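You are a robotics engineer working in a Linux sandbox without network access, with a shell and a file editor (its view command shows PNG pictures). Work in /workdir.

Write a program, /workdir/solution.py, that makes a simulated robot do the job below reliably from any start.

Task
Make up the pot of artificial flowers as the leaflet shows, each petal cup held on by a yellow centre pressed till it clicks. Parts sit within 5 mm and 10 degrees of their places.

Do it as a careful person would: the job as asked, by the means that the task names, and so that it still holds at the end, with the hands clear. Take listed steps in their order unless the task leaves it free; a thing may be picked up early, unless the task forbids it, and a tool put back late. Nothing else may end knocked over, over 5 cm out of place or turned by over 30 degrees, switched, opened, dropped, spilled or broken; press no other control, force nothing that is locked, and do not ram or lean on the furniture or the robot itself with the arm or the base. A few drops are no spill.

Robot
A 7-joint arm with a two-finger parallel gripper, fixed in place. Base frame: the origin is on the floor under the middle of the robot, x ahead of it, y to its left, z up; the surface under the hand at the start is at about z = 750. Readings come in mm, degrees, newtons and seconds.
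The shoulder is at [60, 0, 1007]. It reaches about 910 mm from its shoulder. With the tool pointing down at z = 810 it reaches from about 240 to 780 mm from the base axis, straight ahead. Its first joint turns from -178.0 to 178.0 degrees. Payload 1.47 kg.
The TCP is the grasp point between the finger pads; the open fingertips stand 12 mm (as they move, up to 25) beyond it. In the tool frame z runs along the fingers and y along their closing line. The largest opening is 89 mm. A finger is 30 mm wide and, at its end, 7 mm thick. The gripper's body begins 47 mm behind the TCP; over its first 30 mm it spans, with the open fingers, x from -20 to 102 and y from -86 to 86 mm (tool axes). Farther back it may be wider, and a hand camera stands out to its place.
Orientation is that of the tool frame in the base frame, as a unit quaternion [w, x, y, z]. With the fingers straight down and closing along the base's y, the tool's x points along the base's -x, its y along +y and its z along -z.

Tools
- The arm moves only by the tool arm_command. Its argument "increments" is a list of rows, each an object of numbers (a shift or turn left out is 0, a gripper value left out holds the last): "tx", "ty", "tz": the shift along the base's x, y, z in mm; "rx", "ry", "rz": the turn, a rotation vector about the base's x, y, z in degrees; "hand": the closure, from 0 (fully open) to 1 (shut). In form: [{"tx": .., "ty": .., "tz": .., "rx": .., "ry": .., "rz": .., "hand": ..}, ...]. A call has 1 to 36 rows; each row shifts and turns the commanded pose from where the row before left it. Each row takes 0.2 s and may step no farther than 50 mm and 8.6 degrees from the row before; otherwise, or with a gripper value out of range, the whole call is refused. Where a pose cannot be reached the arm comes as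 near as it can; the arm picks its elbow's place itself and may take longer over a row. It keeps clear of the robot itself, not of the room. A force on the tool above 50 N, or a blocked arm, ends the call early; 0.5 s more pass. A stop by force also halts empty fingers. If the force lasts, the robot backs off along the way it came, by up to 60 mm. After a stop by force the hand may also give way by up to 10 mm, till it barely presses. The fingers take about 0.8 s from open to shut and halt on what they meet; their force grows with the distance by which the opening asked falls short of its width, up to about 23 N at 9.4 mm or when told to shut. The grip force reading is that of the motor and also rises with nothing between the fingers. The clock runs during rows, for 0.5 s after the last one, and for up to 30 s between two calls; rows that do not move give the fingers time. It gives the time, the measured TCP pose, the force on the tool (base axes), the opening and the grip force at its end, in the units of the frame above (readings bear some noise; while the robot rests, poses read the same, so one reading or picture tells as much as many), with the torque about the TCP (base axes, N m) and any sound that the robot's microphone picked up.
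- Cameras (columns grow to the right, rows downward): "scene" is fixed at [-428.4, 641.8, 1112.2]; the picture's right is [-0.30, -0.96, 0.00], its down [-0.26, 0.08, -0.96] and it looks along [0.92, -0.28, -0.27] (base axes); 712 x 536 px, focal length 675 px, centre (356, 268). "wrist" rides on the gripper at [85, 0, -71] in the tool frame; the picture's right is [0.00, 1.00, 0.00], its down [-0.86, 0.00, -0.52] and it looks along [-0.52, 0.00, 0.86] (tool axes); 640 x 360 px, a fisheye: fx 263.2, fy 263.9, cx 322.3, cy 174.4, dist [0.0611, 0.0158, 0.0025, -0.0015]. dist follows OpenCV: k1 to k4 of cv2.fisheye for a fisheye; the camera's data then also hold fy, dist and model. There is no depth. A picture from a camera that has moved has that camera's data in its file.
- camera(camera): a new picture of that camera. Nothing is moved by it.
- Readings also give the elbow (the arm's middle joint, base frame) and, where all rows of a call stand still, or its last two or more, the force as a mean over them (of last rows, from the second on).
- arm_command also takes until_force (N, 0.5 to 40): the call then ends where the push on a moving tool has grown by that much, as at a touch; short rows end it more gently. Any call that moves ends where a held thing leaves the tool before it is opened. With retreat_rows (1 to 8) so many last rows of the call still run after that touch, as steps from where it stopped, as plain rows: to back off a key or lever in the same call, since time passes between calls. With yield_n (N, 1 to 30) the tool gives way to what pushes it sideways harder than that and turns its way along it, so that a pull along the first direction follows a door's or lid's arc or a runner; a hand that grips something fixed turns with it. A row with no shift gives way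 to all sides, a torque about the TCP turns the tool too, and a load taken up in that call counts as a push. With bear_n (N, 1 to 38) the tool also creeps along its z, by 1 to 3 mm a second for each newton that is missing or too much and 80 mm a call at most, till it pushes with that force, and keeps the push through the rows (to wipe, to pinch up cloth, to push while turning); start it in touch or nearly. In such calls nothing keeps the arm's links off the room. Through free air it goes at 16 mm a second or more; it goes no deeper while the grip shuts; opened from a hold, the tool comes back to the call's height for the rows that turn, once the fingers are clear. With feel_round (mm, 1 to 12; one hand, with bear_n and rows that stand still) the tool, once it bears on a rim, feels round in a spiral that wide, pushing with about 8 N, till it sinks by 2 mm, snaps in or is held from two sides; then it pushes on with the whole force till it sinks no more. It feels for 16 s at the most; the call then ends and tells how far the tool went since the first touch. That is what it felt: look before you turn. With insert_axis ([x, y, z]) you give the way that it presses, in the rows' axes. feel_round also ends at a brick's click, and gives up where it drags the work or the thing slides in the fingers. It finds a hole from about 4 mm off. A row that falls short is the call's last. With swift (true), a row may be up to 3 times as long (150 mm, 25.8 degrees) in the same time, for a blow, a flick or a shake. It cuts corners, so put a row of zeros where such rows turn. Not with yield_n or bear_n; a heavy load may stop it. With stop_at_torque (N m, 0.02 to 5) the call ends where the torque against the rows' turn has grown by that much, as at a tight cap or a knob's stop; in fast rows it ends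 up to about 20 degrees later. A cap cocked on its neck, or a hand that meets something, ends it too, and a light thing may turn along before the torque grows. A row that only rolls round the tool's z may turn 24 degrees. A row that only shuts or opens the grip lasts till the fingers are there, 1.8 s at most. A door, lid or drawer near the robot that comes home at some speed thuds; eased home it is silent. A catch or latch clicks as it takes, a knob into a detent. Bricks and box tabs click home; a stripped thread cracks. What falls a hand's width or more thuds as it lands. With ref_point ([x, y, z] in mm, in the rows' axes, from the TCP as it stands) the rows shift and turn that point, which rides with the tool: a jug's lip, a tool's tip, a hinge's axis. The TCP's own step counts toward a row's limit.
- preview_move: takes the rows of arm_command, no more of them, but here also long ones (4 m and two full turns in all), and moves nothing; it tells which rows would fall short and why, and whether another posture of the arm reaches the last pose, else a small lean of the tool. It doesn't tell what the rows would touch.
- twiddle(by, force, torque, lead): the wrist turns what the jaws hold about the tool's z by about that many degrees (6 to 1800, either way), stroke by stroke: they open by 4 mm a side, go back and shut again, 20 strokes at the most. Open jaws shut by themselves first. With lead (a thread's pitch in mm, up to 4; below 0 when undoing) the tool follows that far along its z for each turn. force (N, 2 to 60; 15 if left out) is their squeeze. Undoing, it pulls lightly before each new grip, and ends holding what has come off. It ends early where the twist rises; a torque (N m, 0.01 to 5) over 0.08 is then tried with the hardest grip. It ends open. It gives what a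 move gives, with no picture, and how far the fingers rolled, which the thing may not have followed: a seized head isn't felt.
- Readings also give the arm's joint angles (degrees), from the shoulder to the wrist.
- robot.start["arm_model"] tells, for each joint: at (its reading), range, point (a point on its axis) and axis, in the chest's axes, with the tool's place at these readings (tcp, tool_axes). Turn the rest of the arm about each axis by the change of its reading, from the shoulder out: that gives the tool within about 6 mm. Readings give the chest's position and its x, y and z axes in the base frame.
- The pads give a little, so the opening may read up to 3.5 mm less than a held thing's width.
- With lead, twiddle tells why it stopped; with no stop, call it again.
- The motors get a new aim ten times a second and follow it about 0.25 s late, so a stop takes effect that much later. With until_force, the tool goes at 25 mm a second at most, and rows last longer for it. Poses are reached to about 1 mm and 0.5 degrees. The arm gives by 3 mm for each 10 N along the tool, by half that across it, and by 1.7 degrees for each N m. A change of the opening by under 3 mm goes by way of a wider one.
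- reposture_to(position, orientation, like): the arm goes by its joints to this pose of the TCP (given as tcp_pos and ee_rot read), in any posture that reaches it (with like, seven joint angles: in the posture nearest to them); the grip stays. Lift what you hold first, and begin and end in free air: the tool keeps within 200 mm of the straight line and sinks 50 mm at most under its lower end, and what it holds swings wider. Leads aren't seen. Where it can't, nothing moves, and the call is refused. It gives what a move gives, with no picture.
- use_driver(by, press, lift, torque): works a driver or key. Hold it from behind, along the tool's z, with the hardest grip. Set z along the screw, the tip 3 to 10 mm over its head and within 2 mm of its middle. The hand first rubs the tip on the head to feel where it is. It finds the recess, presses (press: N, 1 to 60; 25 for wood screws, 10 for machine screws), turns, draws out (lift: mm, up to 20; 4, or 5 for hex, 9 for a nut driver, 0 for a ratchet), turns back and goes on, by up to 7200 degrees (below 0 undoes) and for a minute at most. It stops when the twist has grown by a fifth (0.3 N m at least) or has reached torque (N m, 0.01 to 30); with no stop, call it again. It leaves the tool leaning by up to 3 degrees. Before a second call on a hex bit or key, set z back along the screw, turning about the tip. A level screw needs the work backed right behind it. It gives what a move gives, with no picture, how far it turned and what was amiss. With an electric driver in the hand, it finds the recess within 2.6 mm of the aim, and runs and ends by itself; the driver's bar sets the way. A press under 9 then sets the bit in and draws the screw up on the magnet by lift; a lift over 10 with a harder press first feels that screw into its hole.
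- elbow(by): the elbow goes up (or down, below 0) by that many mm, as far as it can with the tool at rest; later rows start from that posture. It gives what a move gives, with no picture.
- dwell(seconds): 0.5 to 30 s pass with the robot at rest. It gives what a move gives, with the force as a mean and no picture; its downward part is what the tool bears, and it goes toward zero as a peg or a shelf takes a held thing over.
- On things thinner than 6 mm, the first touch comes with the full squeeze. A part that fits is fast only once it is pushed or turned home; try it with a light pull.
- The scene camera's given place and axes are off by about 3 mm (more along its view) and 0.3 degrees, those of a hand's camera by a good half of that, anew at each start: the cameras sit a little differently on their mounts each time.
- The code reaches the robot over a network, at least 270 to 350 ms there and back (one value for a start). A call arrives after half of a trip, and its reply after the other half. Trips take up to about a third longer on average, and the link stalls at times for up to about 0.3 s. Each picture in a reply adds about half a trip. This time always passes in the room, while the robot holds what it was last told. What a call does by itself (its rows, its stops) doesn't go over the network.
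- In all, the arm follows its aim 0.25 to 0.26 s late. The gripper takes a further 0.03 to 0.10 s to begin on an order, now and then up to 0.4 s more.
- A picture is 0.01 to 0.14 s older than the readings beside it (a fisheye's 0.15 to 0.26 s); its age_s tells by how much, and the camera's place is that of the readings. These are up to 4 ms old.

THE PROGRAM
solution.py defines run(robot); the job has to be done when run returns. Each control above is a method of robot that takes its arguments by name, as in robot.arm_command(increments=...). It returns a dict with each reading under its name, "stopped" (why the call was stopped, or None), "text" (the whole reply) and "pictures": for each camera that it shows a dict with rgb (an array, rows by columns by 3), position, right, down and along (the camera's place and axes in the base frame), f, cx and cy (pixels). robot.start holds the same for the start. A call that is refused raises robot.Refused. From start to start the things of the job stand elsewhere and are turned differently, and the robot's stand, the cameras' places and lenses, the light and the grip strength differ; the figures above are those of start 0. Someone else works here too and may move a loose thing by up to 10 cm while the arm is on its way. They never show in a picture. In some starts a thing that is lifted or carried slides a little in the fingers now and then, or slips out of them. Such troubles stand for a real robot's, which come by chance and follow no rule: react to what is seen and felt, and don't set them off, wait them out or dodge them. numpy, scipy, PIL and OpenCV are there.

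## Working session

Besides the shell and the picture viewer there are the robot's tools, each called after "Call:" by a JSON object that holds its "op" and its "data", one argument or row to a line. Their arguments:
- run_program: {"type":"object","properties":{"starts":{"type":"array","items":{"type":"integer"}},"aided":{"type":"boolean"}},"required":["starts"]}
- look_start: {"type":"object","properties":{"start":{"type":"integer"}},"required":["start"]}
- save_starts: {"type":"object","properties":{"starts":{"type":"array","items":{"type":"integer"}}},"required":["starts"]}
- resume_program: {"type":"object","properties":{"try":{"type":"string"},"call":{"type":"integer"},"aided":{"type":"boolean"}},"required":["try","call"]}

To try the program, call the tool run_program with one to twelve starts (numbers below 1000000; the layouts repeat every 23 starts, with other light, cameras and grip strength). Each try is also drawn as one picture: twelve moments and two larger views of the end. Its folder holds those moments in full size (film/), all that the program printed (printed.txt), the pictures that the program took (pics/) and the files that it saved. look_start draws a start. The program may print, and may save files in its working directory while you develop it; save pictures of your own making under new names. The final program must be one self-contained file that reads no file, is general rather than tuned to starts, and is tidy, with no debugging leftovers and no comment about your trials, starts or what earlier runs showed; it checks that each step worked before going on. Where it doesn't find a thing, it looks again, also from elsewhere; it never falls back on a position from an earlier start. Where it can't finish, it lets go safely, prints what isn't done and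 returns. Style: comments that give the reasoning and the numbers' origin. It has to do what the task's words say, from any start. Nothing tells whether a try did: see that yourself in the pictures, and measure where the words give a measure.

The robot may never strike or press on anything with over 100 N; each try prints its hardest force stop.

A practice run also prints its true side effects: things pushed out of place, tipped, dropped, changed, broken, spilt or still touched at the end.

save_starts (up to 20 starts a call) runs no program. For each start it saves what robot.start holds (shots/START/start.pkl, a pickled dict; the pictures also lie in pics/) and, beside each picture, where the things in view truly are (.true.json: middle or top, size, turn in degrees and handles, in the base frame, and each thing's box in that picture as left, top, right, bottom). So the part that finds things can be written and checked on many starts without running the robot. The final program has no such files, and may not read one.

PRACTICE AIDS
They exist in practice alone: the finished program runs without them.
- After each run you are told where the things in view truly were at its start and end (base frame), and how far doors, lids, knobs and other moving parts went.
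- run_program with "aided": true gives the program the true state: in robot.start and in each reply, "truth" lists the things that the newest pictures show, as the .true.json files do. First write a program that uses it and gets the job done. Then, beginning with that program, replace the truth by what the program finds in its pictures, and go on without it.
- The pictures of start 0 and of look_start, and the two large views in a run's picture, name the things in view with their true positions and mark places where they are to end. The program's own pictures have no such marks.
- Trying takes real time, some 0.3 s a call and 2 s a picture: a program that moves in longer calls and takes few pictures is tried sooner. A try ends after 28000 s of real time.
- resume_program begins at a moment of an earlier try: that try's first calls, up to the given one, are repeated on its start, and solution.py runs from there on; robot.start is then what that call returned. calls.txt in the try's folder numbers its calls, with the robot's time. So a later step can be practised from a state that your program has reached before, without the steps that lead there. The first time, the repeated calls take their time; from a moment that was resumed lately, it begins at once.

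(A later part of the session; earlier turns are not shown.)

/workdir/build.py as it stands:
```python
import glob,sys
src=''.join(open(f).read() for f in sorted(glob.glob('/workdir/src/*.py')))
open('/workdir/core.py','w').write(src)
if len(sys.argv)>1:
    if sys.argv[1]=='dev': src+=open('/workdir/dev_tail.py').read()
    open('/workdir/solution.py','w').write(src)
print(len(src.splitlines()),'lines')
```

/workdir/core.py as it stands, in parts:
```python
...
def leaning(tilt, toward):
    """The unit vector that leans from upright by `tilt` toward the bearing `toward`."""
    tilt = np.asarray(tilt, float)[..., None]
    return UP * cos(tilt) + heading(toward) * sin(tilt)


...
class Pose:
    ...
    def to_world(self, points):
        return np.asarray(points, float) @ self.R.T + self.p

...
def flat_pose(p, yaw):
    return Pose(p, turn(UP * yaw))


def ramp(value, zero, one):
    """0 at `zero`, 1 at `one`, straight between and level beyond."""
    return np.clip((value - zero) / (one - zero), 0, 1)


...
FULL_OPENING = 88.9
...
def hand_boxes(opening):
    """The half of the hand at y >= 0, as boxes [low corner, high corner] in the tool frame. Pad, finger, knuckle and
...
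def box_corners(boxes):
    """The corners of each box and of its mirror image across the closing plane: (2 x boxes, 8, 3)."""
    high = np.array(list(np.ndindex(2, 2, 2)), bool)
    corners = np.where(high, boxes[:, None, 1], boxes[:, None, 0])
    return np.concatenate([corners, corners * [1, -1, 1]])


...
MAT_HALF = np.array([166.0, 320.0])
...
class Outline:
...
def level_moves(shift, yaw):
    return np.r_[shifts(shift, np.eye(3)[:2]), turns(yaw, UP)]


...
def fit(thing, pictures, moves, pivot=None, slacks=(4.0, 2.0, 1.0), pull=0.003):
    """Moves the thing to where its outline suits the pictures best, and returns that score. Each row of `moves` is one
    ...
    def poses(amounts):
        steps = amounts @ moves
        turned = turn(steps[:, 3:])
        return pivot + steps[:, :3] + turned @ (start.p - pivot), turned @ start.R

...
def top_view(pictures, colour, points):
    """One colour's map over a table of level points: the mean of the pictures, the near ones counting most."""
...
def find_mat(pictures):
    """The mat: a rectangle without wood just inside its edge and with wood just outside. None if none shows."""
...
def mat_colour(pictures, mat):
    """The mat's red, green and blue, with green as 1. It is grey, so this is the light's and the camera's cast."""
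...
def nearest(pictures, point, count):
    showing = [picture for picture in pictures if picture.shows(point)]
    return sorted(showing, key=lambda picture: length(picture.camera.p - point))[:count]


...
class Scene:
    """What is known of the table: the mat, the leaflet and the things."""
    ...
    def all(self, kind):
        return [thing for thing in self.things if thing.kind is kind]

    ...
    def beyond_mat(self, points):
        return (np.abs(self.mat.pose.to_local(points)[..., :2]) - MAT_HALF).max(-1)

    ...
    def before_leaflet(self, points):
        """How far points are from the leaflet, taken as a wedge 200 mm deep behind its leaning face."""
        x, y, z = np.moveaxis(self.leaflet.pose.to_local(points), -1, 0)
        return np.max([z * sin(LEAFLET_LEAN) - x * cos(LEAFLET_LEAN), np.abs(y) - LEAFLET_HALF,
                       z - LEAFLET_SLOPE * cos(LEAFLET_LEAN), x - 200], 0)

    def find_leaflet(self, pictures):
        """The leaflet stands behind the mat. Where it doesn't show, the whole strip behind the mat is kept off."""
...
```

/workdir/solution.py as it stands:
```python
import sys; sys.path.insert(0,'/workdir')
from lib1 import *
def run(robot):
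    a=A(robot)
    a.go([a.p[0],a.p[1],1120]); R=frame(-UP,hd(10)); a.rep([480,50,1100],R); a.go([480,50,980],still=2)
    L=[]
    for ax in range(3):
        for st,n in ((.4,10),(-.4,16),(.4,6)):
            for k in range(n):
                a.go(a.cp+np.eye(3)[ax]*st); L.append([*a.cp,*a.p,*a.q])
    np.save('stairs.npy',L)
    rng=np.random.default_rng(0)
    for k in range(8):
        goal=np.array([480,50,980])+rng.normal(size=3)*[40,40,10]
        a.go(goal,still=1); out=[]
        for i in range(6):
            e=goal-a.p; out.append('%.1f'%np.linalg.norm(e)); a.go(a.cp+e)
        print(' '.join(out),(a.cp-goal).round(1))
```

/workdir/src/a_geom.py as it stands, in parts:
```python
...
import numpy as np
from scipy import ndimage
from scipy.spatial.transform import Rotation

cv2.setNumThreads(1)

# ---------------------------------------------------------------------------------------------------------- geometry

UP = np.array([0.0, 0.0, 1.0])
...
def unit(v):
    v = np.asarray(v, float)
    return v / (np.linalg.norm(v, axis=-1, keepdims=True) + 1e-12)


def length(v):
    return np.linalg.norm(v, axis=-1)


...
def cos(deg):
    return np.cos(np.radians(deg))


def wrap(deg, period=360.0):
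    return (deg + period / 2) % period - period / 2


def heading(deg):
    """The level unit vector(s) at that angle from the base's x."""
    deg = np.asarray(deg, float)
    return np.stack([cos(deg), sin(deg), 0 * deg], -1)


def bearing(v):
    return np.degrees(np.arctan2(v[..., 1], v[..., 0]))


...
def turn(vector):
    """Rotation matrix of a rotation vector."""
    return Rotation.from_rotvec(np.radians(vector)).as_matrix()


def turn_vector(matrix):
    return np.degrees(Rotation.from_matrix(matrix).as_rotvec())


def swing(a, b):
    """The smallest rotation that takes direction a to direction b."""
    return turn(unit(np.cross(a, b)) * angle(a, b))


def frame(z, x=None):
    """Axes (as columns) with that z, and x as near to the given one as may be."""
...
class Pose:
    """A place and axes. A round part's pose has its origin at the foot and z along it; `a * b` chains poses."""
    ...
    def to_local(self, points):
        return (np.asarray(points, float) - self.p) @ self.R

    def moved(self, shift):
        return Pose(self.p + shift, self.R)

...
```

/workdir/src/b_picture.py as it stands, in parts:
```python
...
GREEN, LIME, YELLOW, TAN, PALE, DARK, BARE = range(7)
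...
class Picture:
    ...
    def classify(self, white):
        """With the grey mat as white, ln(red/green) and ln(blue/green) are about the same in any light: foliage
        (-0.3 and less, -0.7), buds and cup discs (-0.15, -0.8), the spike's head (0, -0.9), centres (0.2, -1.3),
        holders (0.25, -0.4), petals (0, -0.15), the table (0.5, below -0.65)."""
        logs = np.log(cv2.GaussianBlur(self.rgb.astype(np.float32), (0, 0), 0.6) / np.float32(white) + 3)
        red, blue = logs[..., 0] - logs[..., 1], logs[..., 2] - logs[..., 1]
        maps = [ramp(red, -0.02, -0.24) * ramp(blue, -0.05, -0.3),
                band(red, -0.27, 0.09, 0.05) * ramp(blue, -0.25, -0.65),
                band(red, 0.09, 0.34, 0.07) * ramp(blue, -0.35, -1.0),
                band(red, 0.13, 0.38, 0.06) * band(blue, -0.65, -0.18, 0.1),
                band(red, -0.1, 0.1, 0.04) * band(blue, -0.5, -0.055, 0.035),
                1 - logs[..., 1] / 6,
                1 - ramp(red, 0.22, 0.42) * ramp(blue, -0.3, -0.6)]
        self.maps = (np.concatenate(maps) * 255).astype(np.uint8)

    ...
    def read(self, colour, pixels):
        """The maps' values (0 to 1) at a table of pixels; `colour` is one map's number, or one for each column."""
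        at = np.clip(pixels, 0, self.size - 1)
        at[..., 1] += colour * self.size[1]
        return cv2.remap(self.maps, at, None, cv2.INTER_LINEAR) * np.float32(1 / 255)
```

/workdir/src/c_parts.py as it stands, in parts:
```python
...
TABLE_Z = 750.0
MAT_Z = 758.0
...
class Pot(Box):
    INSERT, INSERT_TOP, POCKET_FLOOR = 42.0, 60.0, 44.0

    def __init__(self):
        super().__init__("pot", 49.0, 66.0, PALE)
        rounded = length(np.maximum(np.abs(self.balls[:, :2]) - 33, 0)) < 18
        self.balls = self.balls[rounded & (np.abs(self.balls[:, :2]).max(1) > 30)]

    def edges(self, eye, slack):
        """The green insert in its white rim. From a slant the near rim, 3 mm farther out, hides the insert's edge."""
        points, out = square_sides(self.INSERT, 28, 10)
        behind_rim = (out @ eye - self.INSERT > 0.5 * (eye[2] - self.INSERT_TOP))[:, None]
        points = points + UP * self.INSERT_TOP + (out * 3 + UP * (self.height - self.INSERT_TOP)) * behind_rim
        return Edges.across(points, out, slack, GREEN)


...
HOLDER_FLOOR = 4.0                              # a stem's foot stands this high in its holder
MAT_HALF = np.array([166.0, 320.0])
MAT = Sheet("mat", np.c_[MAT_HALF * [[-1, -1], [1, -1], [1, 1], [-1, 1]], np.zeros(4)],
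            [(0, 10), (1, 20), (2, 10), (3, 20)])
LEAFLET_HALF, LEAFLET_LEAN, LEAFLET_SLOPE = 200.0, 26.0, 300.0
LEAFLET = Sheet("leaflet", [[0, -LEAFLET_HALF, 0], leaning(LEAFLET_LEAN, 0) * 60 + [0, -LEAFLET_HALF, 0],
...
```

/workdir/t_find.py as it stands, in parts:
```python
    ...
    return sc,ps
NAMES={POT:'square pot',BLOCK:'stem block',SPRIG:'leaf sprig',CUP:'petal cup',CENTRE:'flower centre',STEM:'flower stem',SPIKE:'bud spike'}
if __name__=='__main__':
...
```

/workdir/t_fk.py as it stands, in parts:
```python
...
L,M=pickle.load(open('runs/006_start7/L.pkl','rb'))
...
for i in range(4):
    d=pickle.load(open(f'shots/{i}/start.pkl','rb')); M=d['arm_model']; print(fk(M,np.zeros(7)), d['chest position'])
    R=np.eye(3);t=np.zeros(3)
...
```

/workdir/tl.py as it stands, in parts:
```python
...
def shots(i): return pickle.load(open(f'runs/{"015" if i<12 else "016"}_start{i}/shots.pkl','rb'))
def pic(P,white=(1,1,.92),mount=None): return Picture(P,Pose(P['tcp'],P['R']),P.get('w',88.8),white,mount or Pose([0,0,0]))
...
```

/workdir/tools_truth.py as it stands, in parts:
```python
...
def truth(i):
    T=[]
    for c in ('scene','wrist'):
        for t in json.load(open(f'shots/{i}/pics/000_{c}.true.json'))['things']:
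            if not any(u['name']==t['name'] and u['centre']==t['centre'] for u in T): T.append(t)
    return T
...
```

View /workdir/v/a.png

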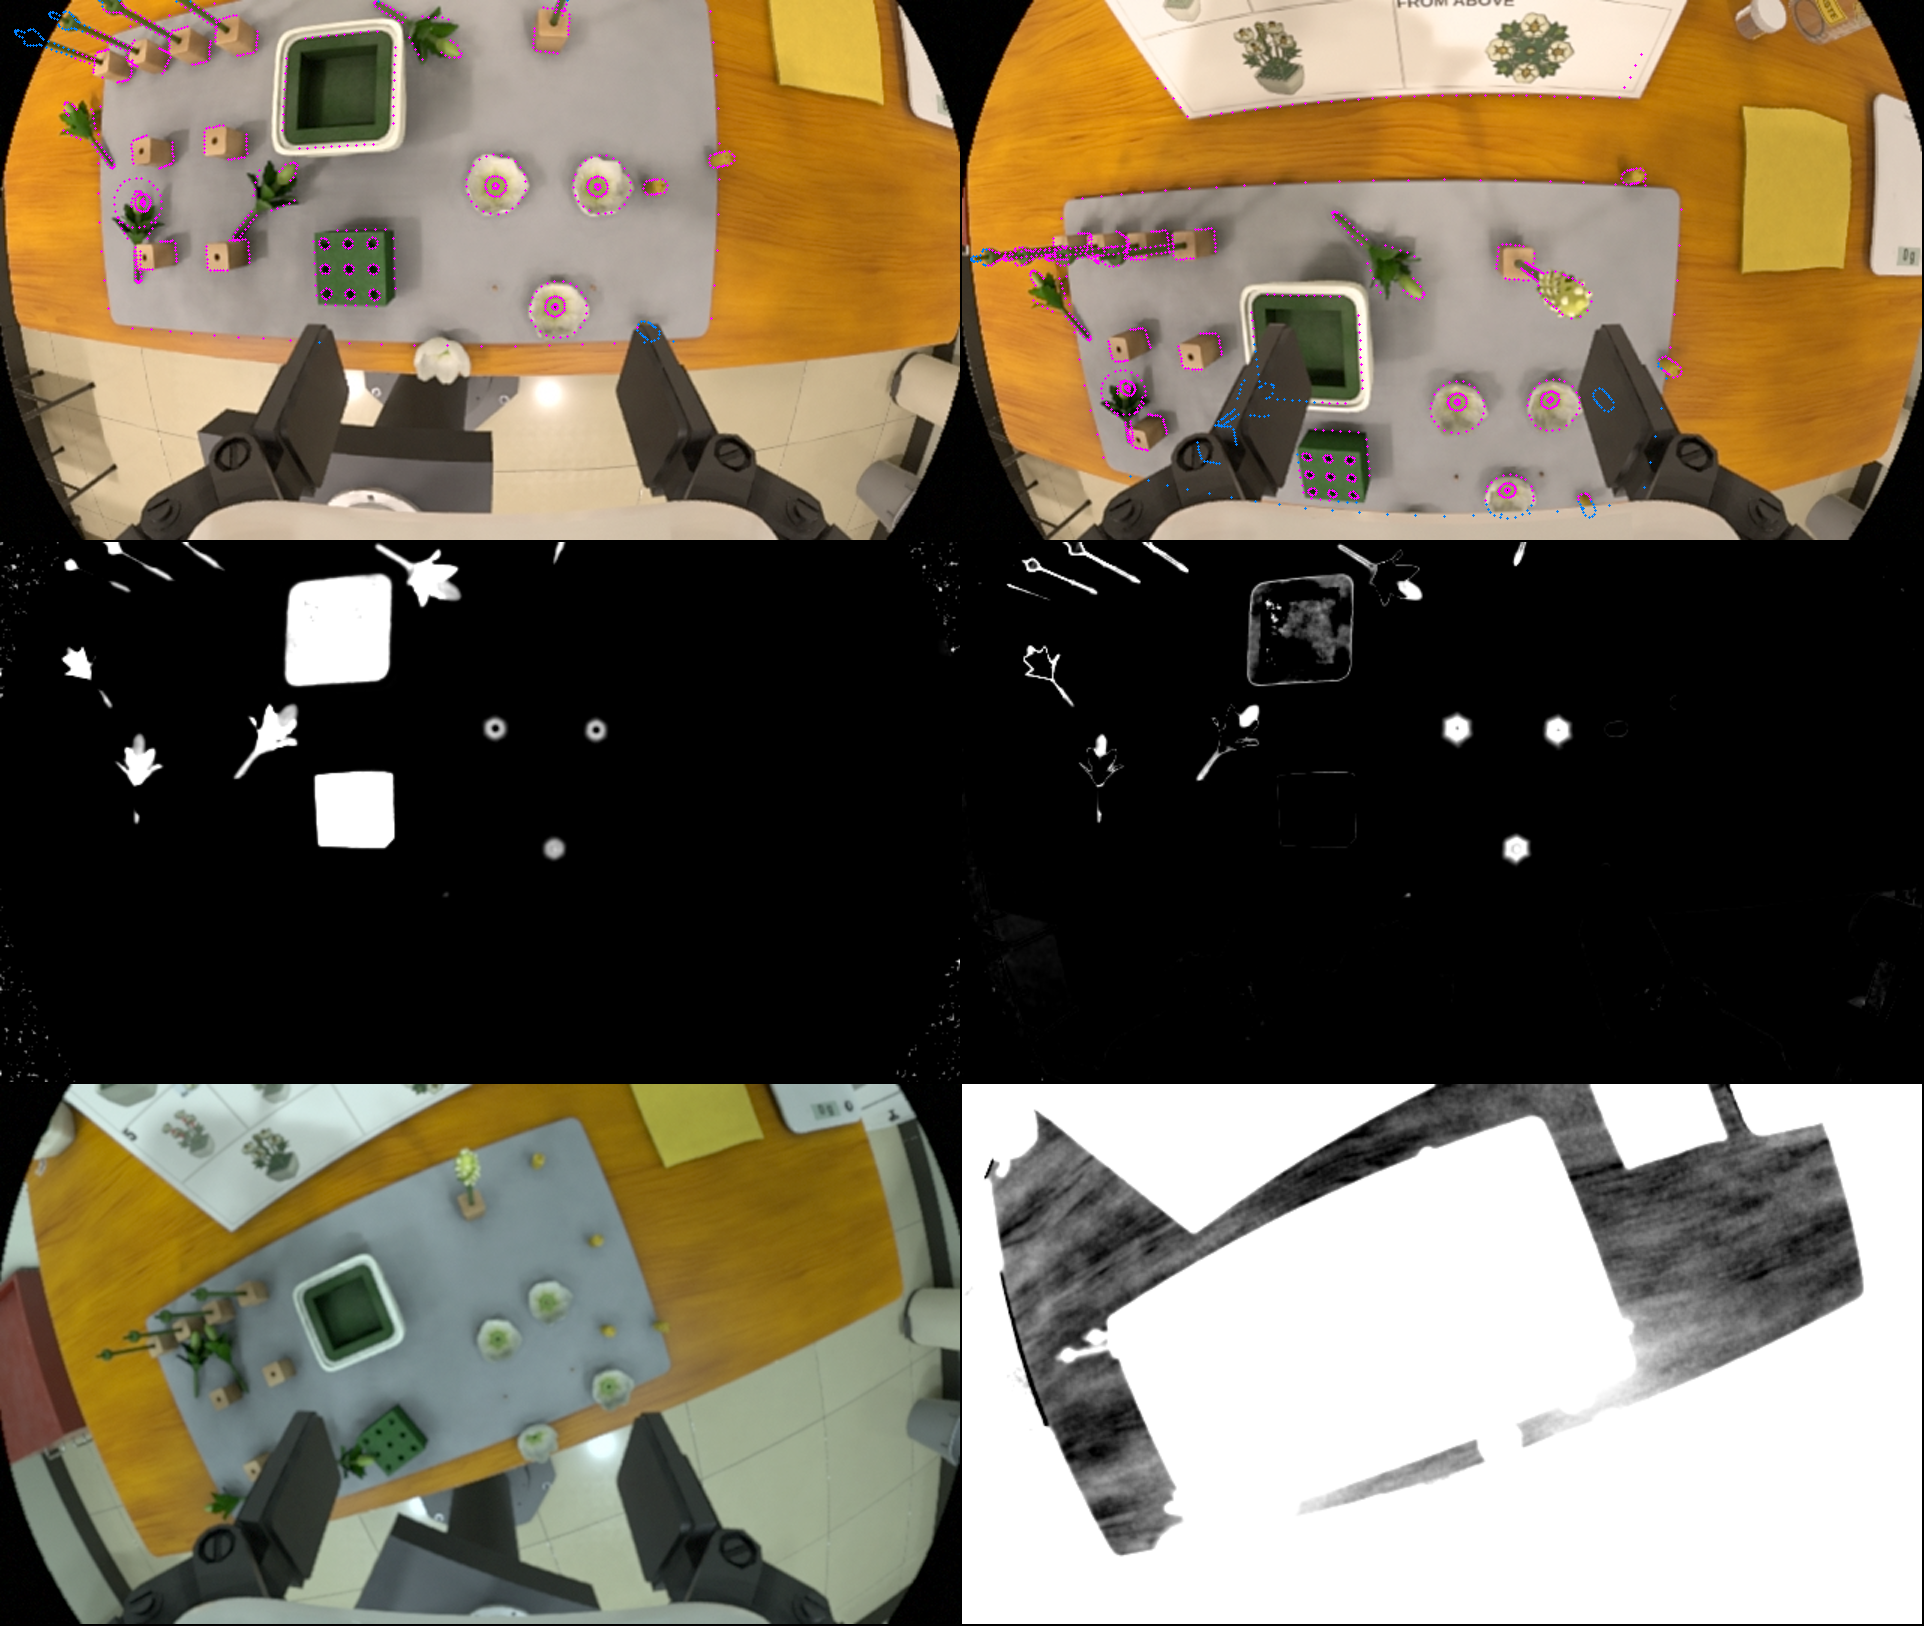

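```bash
cd /workdir && cat t_fk.py; python - <<'EOF'
import pickle
d=pickle.load(open('/workdir/shots/3/start.pkl','rb')); print(d.keys()); print(d['arm_model'])
s=open('/workdir/src/b_picture.py').read()
s=s.replace("1 - ramp(red, 0.22, 0.42) * ramp(blue, -0.3, -0.6)]","ramp(blue, -0.7, -0.3)]")
open('/workdir/src/b_picture.py','w').write(s)
EOF
python build.py; cat > t_dim.py <<'EOF'
from tl import *
import sys
def edge(ps,col,X,n,rng=25):
    d=np.arange(-rng,rng,.5); pts=X[None]+n*d[:,None,None]
    v,seen=top_view(ps,col,pts); prof=np.median(v,1); g=-np.gradient(ndimage.gaussian_filter1d(prof,2)); return d[g.argmax()]
for i in range(0,23,2):
    S=shots(i); mat=find_mat([pic(S[0])]); m0=mat.score; w=mat_colour([pic(S[0])],mat)
    ps=[pic(s,w) for s in S]; fit(mat,ps,level_moves(3,.7)); sc=Scene(mat); sc.find_leaflet(ps); M=mat.pose; L=sc.leaflet.pose
    o=[]
    for ax in (0,1):
        t=0
        for sg in (-1,1):
            X=np.zeros((30,3)); X[:,ax]=sg*MAT_HALF[ax]; X[:,1-ax]=np.linspace(-.8,.8,30)*MAT_HALF[1-ax]
            t+=MAT_HALF[ax]+edge(ps,BARE,M.to_world(X),M.R[:,ax]*sg)
        o.append(t)
    for h0,h1 in ((3,20),(40,70)):
      t=0
      for sg in (-1,1):
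        X=leaning(26,0)*np.linspace(h0,h1,12)[:,None]+[0,sg*200,0]; t+=200+edge(ps,BARE,L.to_world(X),L.R[:,1]*sg,45)
      o.append(t)
    T=[t for t in truth(i) if t['name']=='square pot'][0]; P=flat_pose(T['centre'],T['yaw']); near=nearest(ps,P.p,1)
    for z in (27,33):
      for ax in (0,1):
        t=0
        for sg in (-1,1):
            X=np.zeros((10,3)); X[:,2]=z; X[:,ax]=sg*42; X[:,1-ax]=np.linspace(-25,25,10); t+=42+edge(near,GREEN,P.to_world(X),P.R[:,ax]*sg,10)
        o.append(t)
    print(i,'%.2f'%m0,o,M.p.round(),round(M.yaw))
EOF
python t_dim.py | sed 's/np.float64//g'
```

```text
from lib0 import *
L,M=pickle.load(open('runs/006_start7/L.pkl','rb'))
def fk(M,q):
    R=np.eye(3);t=np.zeros(3)
    for qi,a,p,ax in zip(q,M['at'],M['point'],M['axis']):
        ax=np.array(ax)/np.linalg.norm(ax); r=rv(ax*(qi-a)); t=t+R@(p-r@p); R=R@r
    return R@M['tcp']+t+[0,0,1007],R@np.array(M['tool_axes']).T
for l in L:
    p,R=fk(M,l[:7]); print((p-l[7:10]).round(1),np.degrees(Rot.from_matrix(R@Rq(l[10:]).T).as_rotvec()).round(2))
for i in range(4):
    d=pickle.load(open(f'shots/{i}/start.pkl','rb')); M=d['arm_model']; print(fk(M,np.zeros(7)), d['chest position'])
    R=np.eye(3);t=np.zeros(3)
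    for qi,a,p,ax in zip(np.zeros(7),M['at'],M['point'],M['axis']):
        ax=np.array(ax)/np.linalg.norm(ax)
        if i==0: print('  ',(R@p+t).round(1),(R@ax).round(3))
        r=rv(ax*(qi-a)); t=t+R@(p-r@p); R=R@r
print({tuple(pickle.load(open(f'shots/{i}/start.pkl','rb'))['chest position']) for i in range(23)})
dict_keys(['stopped', 'text', 'clock', 'tcp_pos', 'ee_rot', 'wrist_force', 'moment', 'width', 'grasp_force', 'joint angles', 'elbow', 'chest position', 'chest axes', 'pictures', 'arm_model'])
{'at': [81.9, -59.07, -47.54, 123.58, -40.19, 101.44, -136.9], 'range': [[-175.0, 175.0], [-116.0, 118.0], [-175.0, 175.0], [-3.0, 181.0], [-175.0, 175.0], [-95.0, 178.0], [-175.0, 175.0]], 'point': [[60.0, 0.0, 0.0], [60.0, 0.0, 0.0], [24.6, -248.8, 150.6], [65.5, -236.2, 181.0], [336.3, -51.5, 306.9], [336.3, -51.5, 306.9], [391.8, 0.4, 209.9]], 'axis': [[0.0, 0.0, 1.0], [-0.99, 0.1409, 0.0], [-0.1208, -0.8492, 0.514], [-0.615, 0.4705, 0.6328], [0.716, 0.6694, 0.1981], [-0.683, 0.7305, 0.0003], [-0.0004, 0.0001, -1.0]], 'slides': [False, False, False, False, False, False, False], 'tcp': [391.8, 0.4, 60.1], 'tool_axes': [[-1.0, 0.0005, 0.0004], [0.0005, 1.0, 0.0001], [-0.0004, 0.0001, -1.0]]}
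787 lines
0 0.83 [(332.0), (642.5), (423.5), (425.5), (81.0), (81.5), (79.0), (79.5)] [395. 413. 758.] 44
2 0.96 [(331.0), (641.5), (422.5), (424.0), (79.5), (79.5), (77.5), (77.5)] [459.  -7. 758.] 1
4 0.82 [(331.5), (642.0), (425.0), (421.5), (81.0), (81.0), (79.0), (79.5)] [443. 363. 758.] 46
6 0.83 [(332.5), (642.5), (425.5), (422.5), (81.5), (81.0), (79.5), (79.5)] [373. 360. 758.] 45
8 0.90 [(332.0), (641.5), (423.5), (427.0), (81.0), (81.5), (79.5), (79.5)] [301. 422. 758.] 46
10 0.79 [(333.0), (643.0), (424.5), (425.0), (80.5), (72.5), (78.5), (74.0)] [340. 467. 758.] 45
12 0.86 [(331.0), (641.0), (424.5), (428.5), (81.0), (81.5), (79.5), (79.5)] [342. 390. 758.] 45
14 0.85 [(333.5), (643.0), (424.0), (423.5), (82.5), (82.0), (80.5), (80.5)] [470. -58. 758.] 0
16 0.93 [(333.0), (642.5), (425.0), (425.5), (82.0), (82.0), (80.5), (80.5)] [403. 413. 758.] 46
18 0.91 [(332.0), (642.0), (424.0), (427.5), (81.0), (81.5), (79.5), (80.0)] [367. 434. 758.] 44
20 0.82 [(330.0), (641.0), (423.0), (429.5), (75.5), (80.0), (76.5), (78.5)] [297. 431. 758.] 45
22 0.97 [(331.5), (642.5), (423.0), (428.0), (79.5), (79.5), (78.0), (77.5)] [470. -77. 758.] -1
```

```bash
cd /workdir && python - <<'EOF'
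s=open('src/c_parts.py').read()
s=s.replace("MAT_HALF = np.array([166.0, 320.0])","MAT_HALF = np.array([166.0, 321.0])").replace("LEAFLET_SLOPE = 200.0,","LEAFLET_SLOPE = 212.0,").replace("POCKET_FLOOR = 42.0, 60.0","POCKET_FLOOR = 40.8, 60.0")
open('src/c_parts.py','w').write(s)
s=open('build.py').read()
s=s.replace("    open('/workdir/solution.py'","    else: src=''.join(l for l in src.splitlines(True) if not l.rstrip().endswith('#dev'))\n    open('/workdir/solution.py'")
open('build.py','w').write(s)
s=open('src/a_geom.py').read()
s=s.replace("from scipy import ndimage\n","from scipy import ndimage\nfrom scipy.optimize import least_squares\nfrom scipy.spatial import cKDTree\n")
s=s.replace("cv2.setNumThreads(1)\n","cv2.setNumThreads(1)\nlog = lambda *a: None  #dev\n")
open('src/a_geom.py','w').write(s)
EOF
cat > src/f_arm.py <<'EOF'


# ---------------------------------------------------------------------------------------------------------- the arm

class Setback(Exception):
    """A step went wrong in a way that a new look and another try may mend."""


class Reach:
    """Inverse kinematics for the plain posture (elbow up, third joint at 0), to tell how well a pose can be reached."""

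    def __init__(self, start):
        model = start["arm_model"]
        chest = Pose(start["chest position"], np.array(start["chest axes"]).T)
        self.at = np.array(model["at"], float)
        self.points, self.axes = chest.to_world(model["point"]), unit(model["axis"]) @ chest.R.T
        self.tool = chest * Pose(model["tcp"], frame(model["tool_axes"][2], np.array(model["tool_axes"][0])))

    def forward(self, joints):
        """The tool's places and axes for rows of joint angles, and the Jacobians (turns weighted as at 300 mm)."""
        shift, turned = np.zeros((len(joints), 3)), np.tile(np.eye(3), (len(joints), 1, 1))
        points, axes = [], []
        for point, axis, change in zip(self.points, self.axes, (joints - self.at).T):
            points.append(shift + turned @ point)
            axes.append(turned @ axis)
            turned = turned @ turn(change[:, None] * axis)
            shift = points[-1] - turned @ point
        places = shift + turned @ self.tool.p
        columns = [np.c_[np.cross(axis, places - point), 300 * axis] for point, axis in zip(points, axes)]
        return places, turned @ self.tool.R, np.stack(columns, -1)

    def solve(self, poses):
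        """Joint angles for the poses, and a cost: 0 in comfort, rising near a joint's end, a straight elbow or a
        straight wrist, and infinite out of reach."""
        places, axes = np.array([pose.p for pose in poses]), np.array([pose.R for pose in poses])
        wrists = places - 250 * axes[..., 2] - self.points[0]
        joints = np.tile([0.0, 0, 0, 105, 0, 70, 0], (len(poses), 1))
        joints[:, 0] = bearing(wrists)
        joints[:, 6] = wrap(joints[:, 0] - [twist(pose.R) for pose in poses])
        for _ in range(22):
            at, turned, jacobian = self.forward(joints)
            error = np.c_[places - at, 300 * np.radians(turn_vector(axes @ np.swapaxes(turned, 1, 2)))]
            jacobian[..., 2] = 0
            lifted = np.linalg.solve(jacobian @ np.swapaxes(jacobian, 1, 2) + 100 * np.eye(6), error[..., None])
            step = np.degrees(np.swapaxes(jacobian, 1, 2) @ lifted)[..., 0]
            joints += step / np.maximum(np.abs(step).max(1, keepdims=True) / 25, 1)
        joints = wrap(joints)
        strain = np.max([ramp(joints[:, 3], 45, 18), ramp(joints[:, 3], 163, 177), ramp(joints[:, 5], 28, 10),
                         ramp(joints[:, 5], 145, 168), ramp(np.abs(joints[:, 4]), 95, 140),
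                         ramp(np.abs(joints[:, 6]), 150, 170), ramp(np.abs(joints[:, 1]), 85, 110)], 0)
        return joints, np.where((length(error) < 1) & (strain < 1), 4 * strain ** 2, np.inf)


def twist(axes):
    """The bearing that the tool's x has once the tool is swung to point straight down."""
    return bearing(swing(axes[:, 2], -UP) @ axes[:, 0])


def tool_axes(lean, yaw):
    """Tool axes from straight down with x at that bearing, then swung by the level rotation vector `lean`."""
    return turn(lean) @ frame(-UP, heading(yaw))


def leg(start, goal, step, turn_step, spin=None, eased=True):
    """Poses from start to goal, the start left out. With `spin`, the tool turns that far about the vertical while its
    lean changes evenly; else it turns the shortest way. Easing in and out keeps the lagging arm on the line."""
    change = turn_vector(goal.R @ start.R.T)
    leans = [turn_vector(swing(-UP, pose.z)) for pose in (start, goal)]
    turned = length(change) if spin is None else np.hypot(spin, length(leans[1] - leans[0])) * 1.15
    count = int(max(length(goal.p - start.p) / step, turned / turn_step) * (np.pi / 2 if eased else 1) + 0.999) or 1
    shares = np.arange(1, count + 1) / count
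    if eased:
        shares = (1 - cos(180 * shares)) / 2
    if spin is None:
        return [Pose(start.p + (goal.p - start.p) * share, turn(change * share) @ start.R) for share in shares]
    yaw = twist(start.R)
    return [Pose(start.p + (goal.p - start.p) * share,
                 tool_axes(leans[0] + (leans[1] - leans[0]) * share, yaw + spin * share)) for share in shares]


class Arm:
    """Moves and readings. `aim` is the commanded pose, from which the robot counts its rows; `pose` the measured one."""

    def __init__(self, robot):
        self.robot = robot
        self.reach = Reach(robot.start)
        self.holding = False
        self.note(robot.start)
        self.aim = self.pose

    def note(self, reply):
        w, x, y, z = reply["ee_rot"]
        self.pose = Pose(reply["tcp_pos"], Rotation.from_quat([x, y, z, w]).as_matrix())
        self.opening, self.joints = reply["width"], reply["joint angles"]
        self.force = np.array(reply["wrist_force"])
        self.stopped, self.text = reply["stopped"], reply["text"]

    def follow(self, poses, **options):
        """Commands the poses in turn. False if the robot stopped early."""
        for first in range(0, len(poses), 36):
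            rows, start = [], self.aim
            for pose in poses[first:first + 36]:
                change = np.r_[pose.p - self.aim.p, turn_vector(pose.R @ self.aim.R.T)]
                rows.append(dict(zip(("tx", "ty", "tz", "rx", "ry", "rz"), map(float, change))))
                self.aim = pose
            held = self.opening
            self.note(self.robot.arm_command(increments=rows, **options))
            if self.stopped:
                # After a touch the commanded pose stays on its line, where the tool has got to.
                way = unit(self.aim.p - start.p)
                touched = "until_force" in options
                self.aim = Pose(start.p + way * (way @ (self.pose.p - start.p)), self.aim.R) if touched else self.pose
            if self.holding and self.opening < held - 3.5:
                self.holding = False
                raise Setback("it slipped out of the fingers")
            if self.stopped:
                return False
        return True

    def straight(self, goal, step=12.0):
        """A short move through free air."""
        if not self.follow(leg(self.aim, goal, step, 5.0)):
            raise Setback(f"the arm was stopped: {self.stopped}")

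    def feel(self, goal, step, force):
        """A straight move that ends at a touch, by `step` mm a row (0.2 s). True if nothing was touched."""
        return self.follow(leg(self.aim, goal, step, 2.0, eased=False), until_force=force)

    def settle(self, goal, point, free, tolerance):
        """Nudges until a point (tool frame) is where the goal pose has it, but for an error along `free`. The joints
        stick and slip, so each nudge lands anew within about 1 mm, while the reading is good to 0.1 mm."""
        for _ in range(12):
            error = goal.to_world(point) - self.pose.to_world(point)
            if length(error - free * (free @ error)) < tolerance and length(error) < 1.5:
                break
            self.aim = self.aim.moved(-0.6 * error)
            self.follow([goal])
            tolerance += 0.03

    def grip(self, opening):
        closure = float(np.clip(1 - opening / FULL_OPENING, 0, 1))
        self.note(self.robot.arm_command(increments=[{"hand": closure}]))

    def swing_to(self, goal):
        """Goes by the joints into the plain posture. The path is not known, so both ends have to be high."""
        joints, _ = self.reach.solve([goal])
        x, y, z, w = map(float, Rotation.from_matrix(goal.R).as_quat())
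        self.note(self.robot.reposture_to(position=[float(v) for v in goal.p], orientation=[w, x, y, z],
                                          like=[float(v) for v in joints[0]]))
        self.aim = self.pose if self.stopped else goal


class Room:
    """The free space round the known things, to check poses of the hand and of what it holds."""
    FAR = 20.0

    def __init__(self, scene, without=()):
        self.scene = scene
        balls = [np.array([[0, 0, 0, 0.0]])] + [thing.balls() for thing in scene.things if thing not in without]
        if scene.leaflet:
            # The face is checked as a plane; its rim could reach in between the corners of the hand's boxes.
            share = np.linspace(0, 1, 50)[:, None]
            top, side = leaning(LEAFLET_LEAN, 0) * LEAFLET_SLOPE, heading(90) * LEAFLET_HALF
            rim = np.r_[top * share + side, top * share - side, top + side * (2 * share - 1)]
            balls.append(np.c_[scene.leaflet.pose.to_world(rim), np.full(len(rim), 4.0)])
        self.balls = np.concatenate(balls)
        self.tree = cKDTree(self.balls[:, :3])

    def flat_gap(self, points, radii=0.0):
        """The gap to the table, the mat and the leaflet. The ground's height is known best, so it counts 4 mm more."""
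        ground = np.where(self.scene.beyond_mat(points) < 4, MAT_Z, TABLE_Z)
        gaps = points[:, 2] - ground + 4
        if self.scene.leaflet:
            gaps = np.minimum(gaps, self.scene.before_leaflet(points) - 3)
        return (gaps - radii).min()

    def hand_gap(self, tool, opening):
        boxes = hand_boxes(opening)
        local = tool.to_local(self.balls[:, :3])
        local[:, 1] = np.abs(local[:, 1])
        near = ((local > boxes[:, 0].min(0) - self.FAR) & (local < boxes[:, 1].max(0) + self.FAR)).all(1)
        beyond = np.maximum(boxes[:, 0] - local[near, None], local[near, None] - boxes[:, 1])
        gaps = length(np.maximum(beyond, 0)) + np.minimum(beyond.max(-1), 0) - self.balls[near, 3:]
        return min(gaps.min(initial=self.FAR), self.flat_gap(tool.to_world(box_corners(boxes).reshape(-1, 3))))

    def part_gap(self, kind, pose):
        points, radii = pose.to_world(kind.balls[:, :3]), kind.balls[:, 3]
        distances, which = self.tree.query(points)
        return min((distances - radii - self.balls[which, 3]).min(), self.flat_gap(points, radii), self.FAR)


def routes(start, goal):
    """Ways between two poses, the lowest first, as lists of (from, to, spin): straight, then up, across and down. The
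    spin never takes the last joint through its stop, which lies where the camera faces the robot."""
    spin = wrap(twist(goal.R) - bearing(goal.p)) - wrap(twist(start.R) - bearing(start.p))
    spin += wrap(bearing(goal.p) - bearing(start.p))
    spins = [spin] if abs(spin) < 180 and abs(wrap(twist(start.R) - bearing(start.p))) < 140 else \
        [spin, spin - 360 * np.sign(spin)]
    for each in spins:
        yield [(start, goal, each)]
    for height in np.arange(max(start.p[2], goal.p[2]), 1190, 30.0):
        for pulled in (False, True):
            ends = []
            for pose in (start, goal):
                radius = length(pose.p[:2])
                level = pose.p[:2] * (np.clip(radius, 400, 640) / radius if pulled else 1)
                ends.append(Pose([*level, height], pose.R))
            for each in spins:
                yield [(start, ends[0], None), (ends[0], ends[1], each), (ends[1], goal, None)]
EOF
python build.py && python -c "
from tl import *
d=pickle.load(open('shots/3/start.pkl','rb')); r=Reach(d)
np.set_printoptions(linewidth=200,suppress=True,precision=0)
P=[Pose([x,0,z],tool_axes(np.array([0,-t,0.]),0)) for t in (-30,0,24,45) for z in (790,1000) for x in (230,280,350,500,750,820,880)]
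t=time.time(); j,c=r.solve(P); print(time.time()-t)
print(np.array(c).reshape(-1,7).round(1).tolist())
print(j[14:21]); print(P[14*2].z)
"
```

```text
999 lines
0.012896060943603516
[[0.0, 0.0, 0.0, 0.0, inf, inf, inf], [0.0, 0.0, 0.0, 0.0, inf, inf, inf], [inf, inf, 0.1, 0.0, 0.0, inf, inf], [0.0, 0.0, 0.0, 0.0, inf, inf, inf], [inf, inf, inf, inf, 1.3, 0.0, inf], [1.4, 0.8, 0.0, 0.0, 0.0, 0.0, inf], [inf, inf, inf, inf, inf, inf, inf], [inf, inf, inf, inf, inf, 2.3, 0.3]]
[[   0.  -53.    0. -172.    0.   45.    0.]
 [   0.  -30.    0.  178.    0.   32.    0.]
 [   0.  -13.    0.  165.   -0.   28.    0.]
 [   0.   12.    0.  135.   -0.   33.    0.]
 [   0.   57.    0.   60.   -0.   63.    0.]
 [   0.   79.    0.   19.   -0.   81.    0.]
 [   0.   81.    0.   16.   -0.   81.    0.]]
[ 0.  0. -1.]
```

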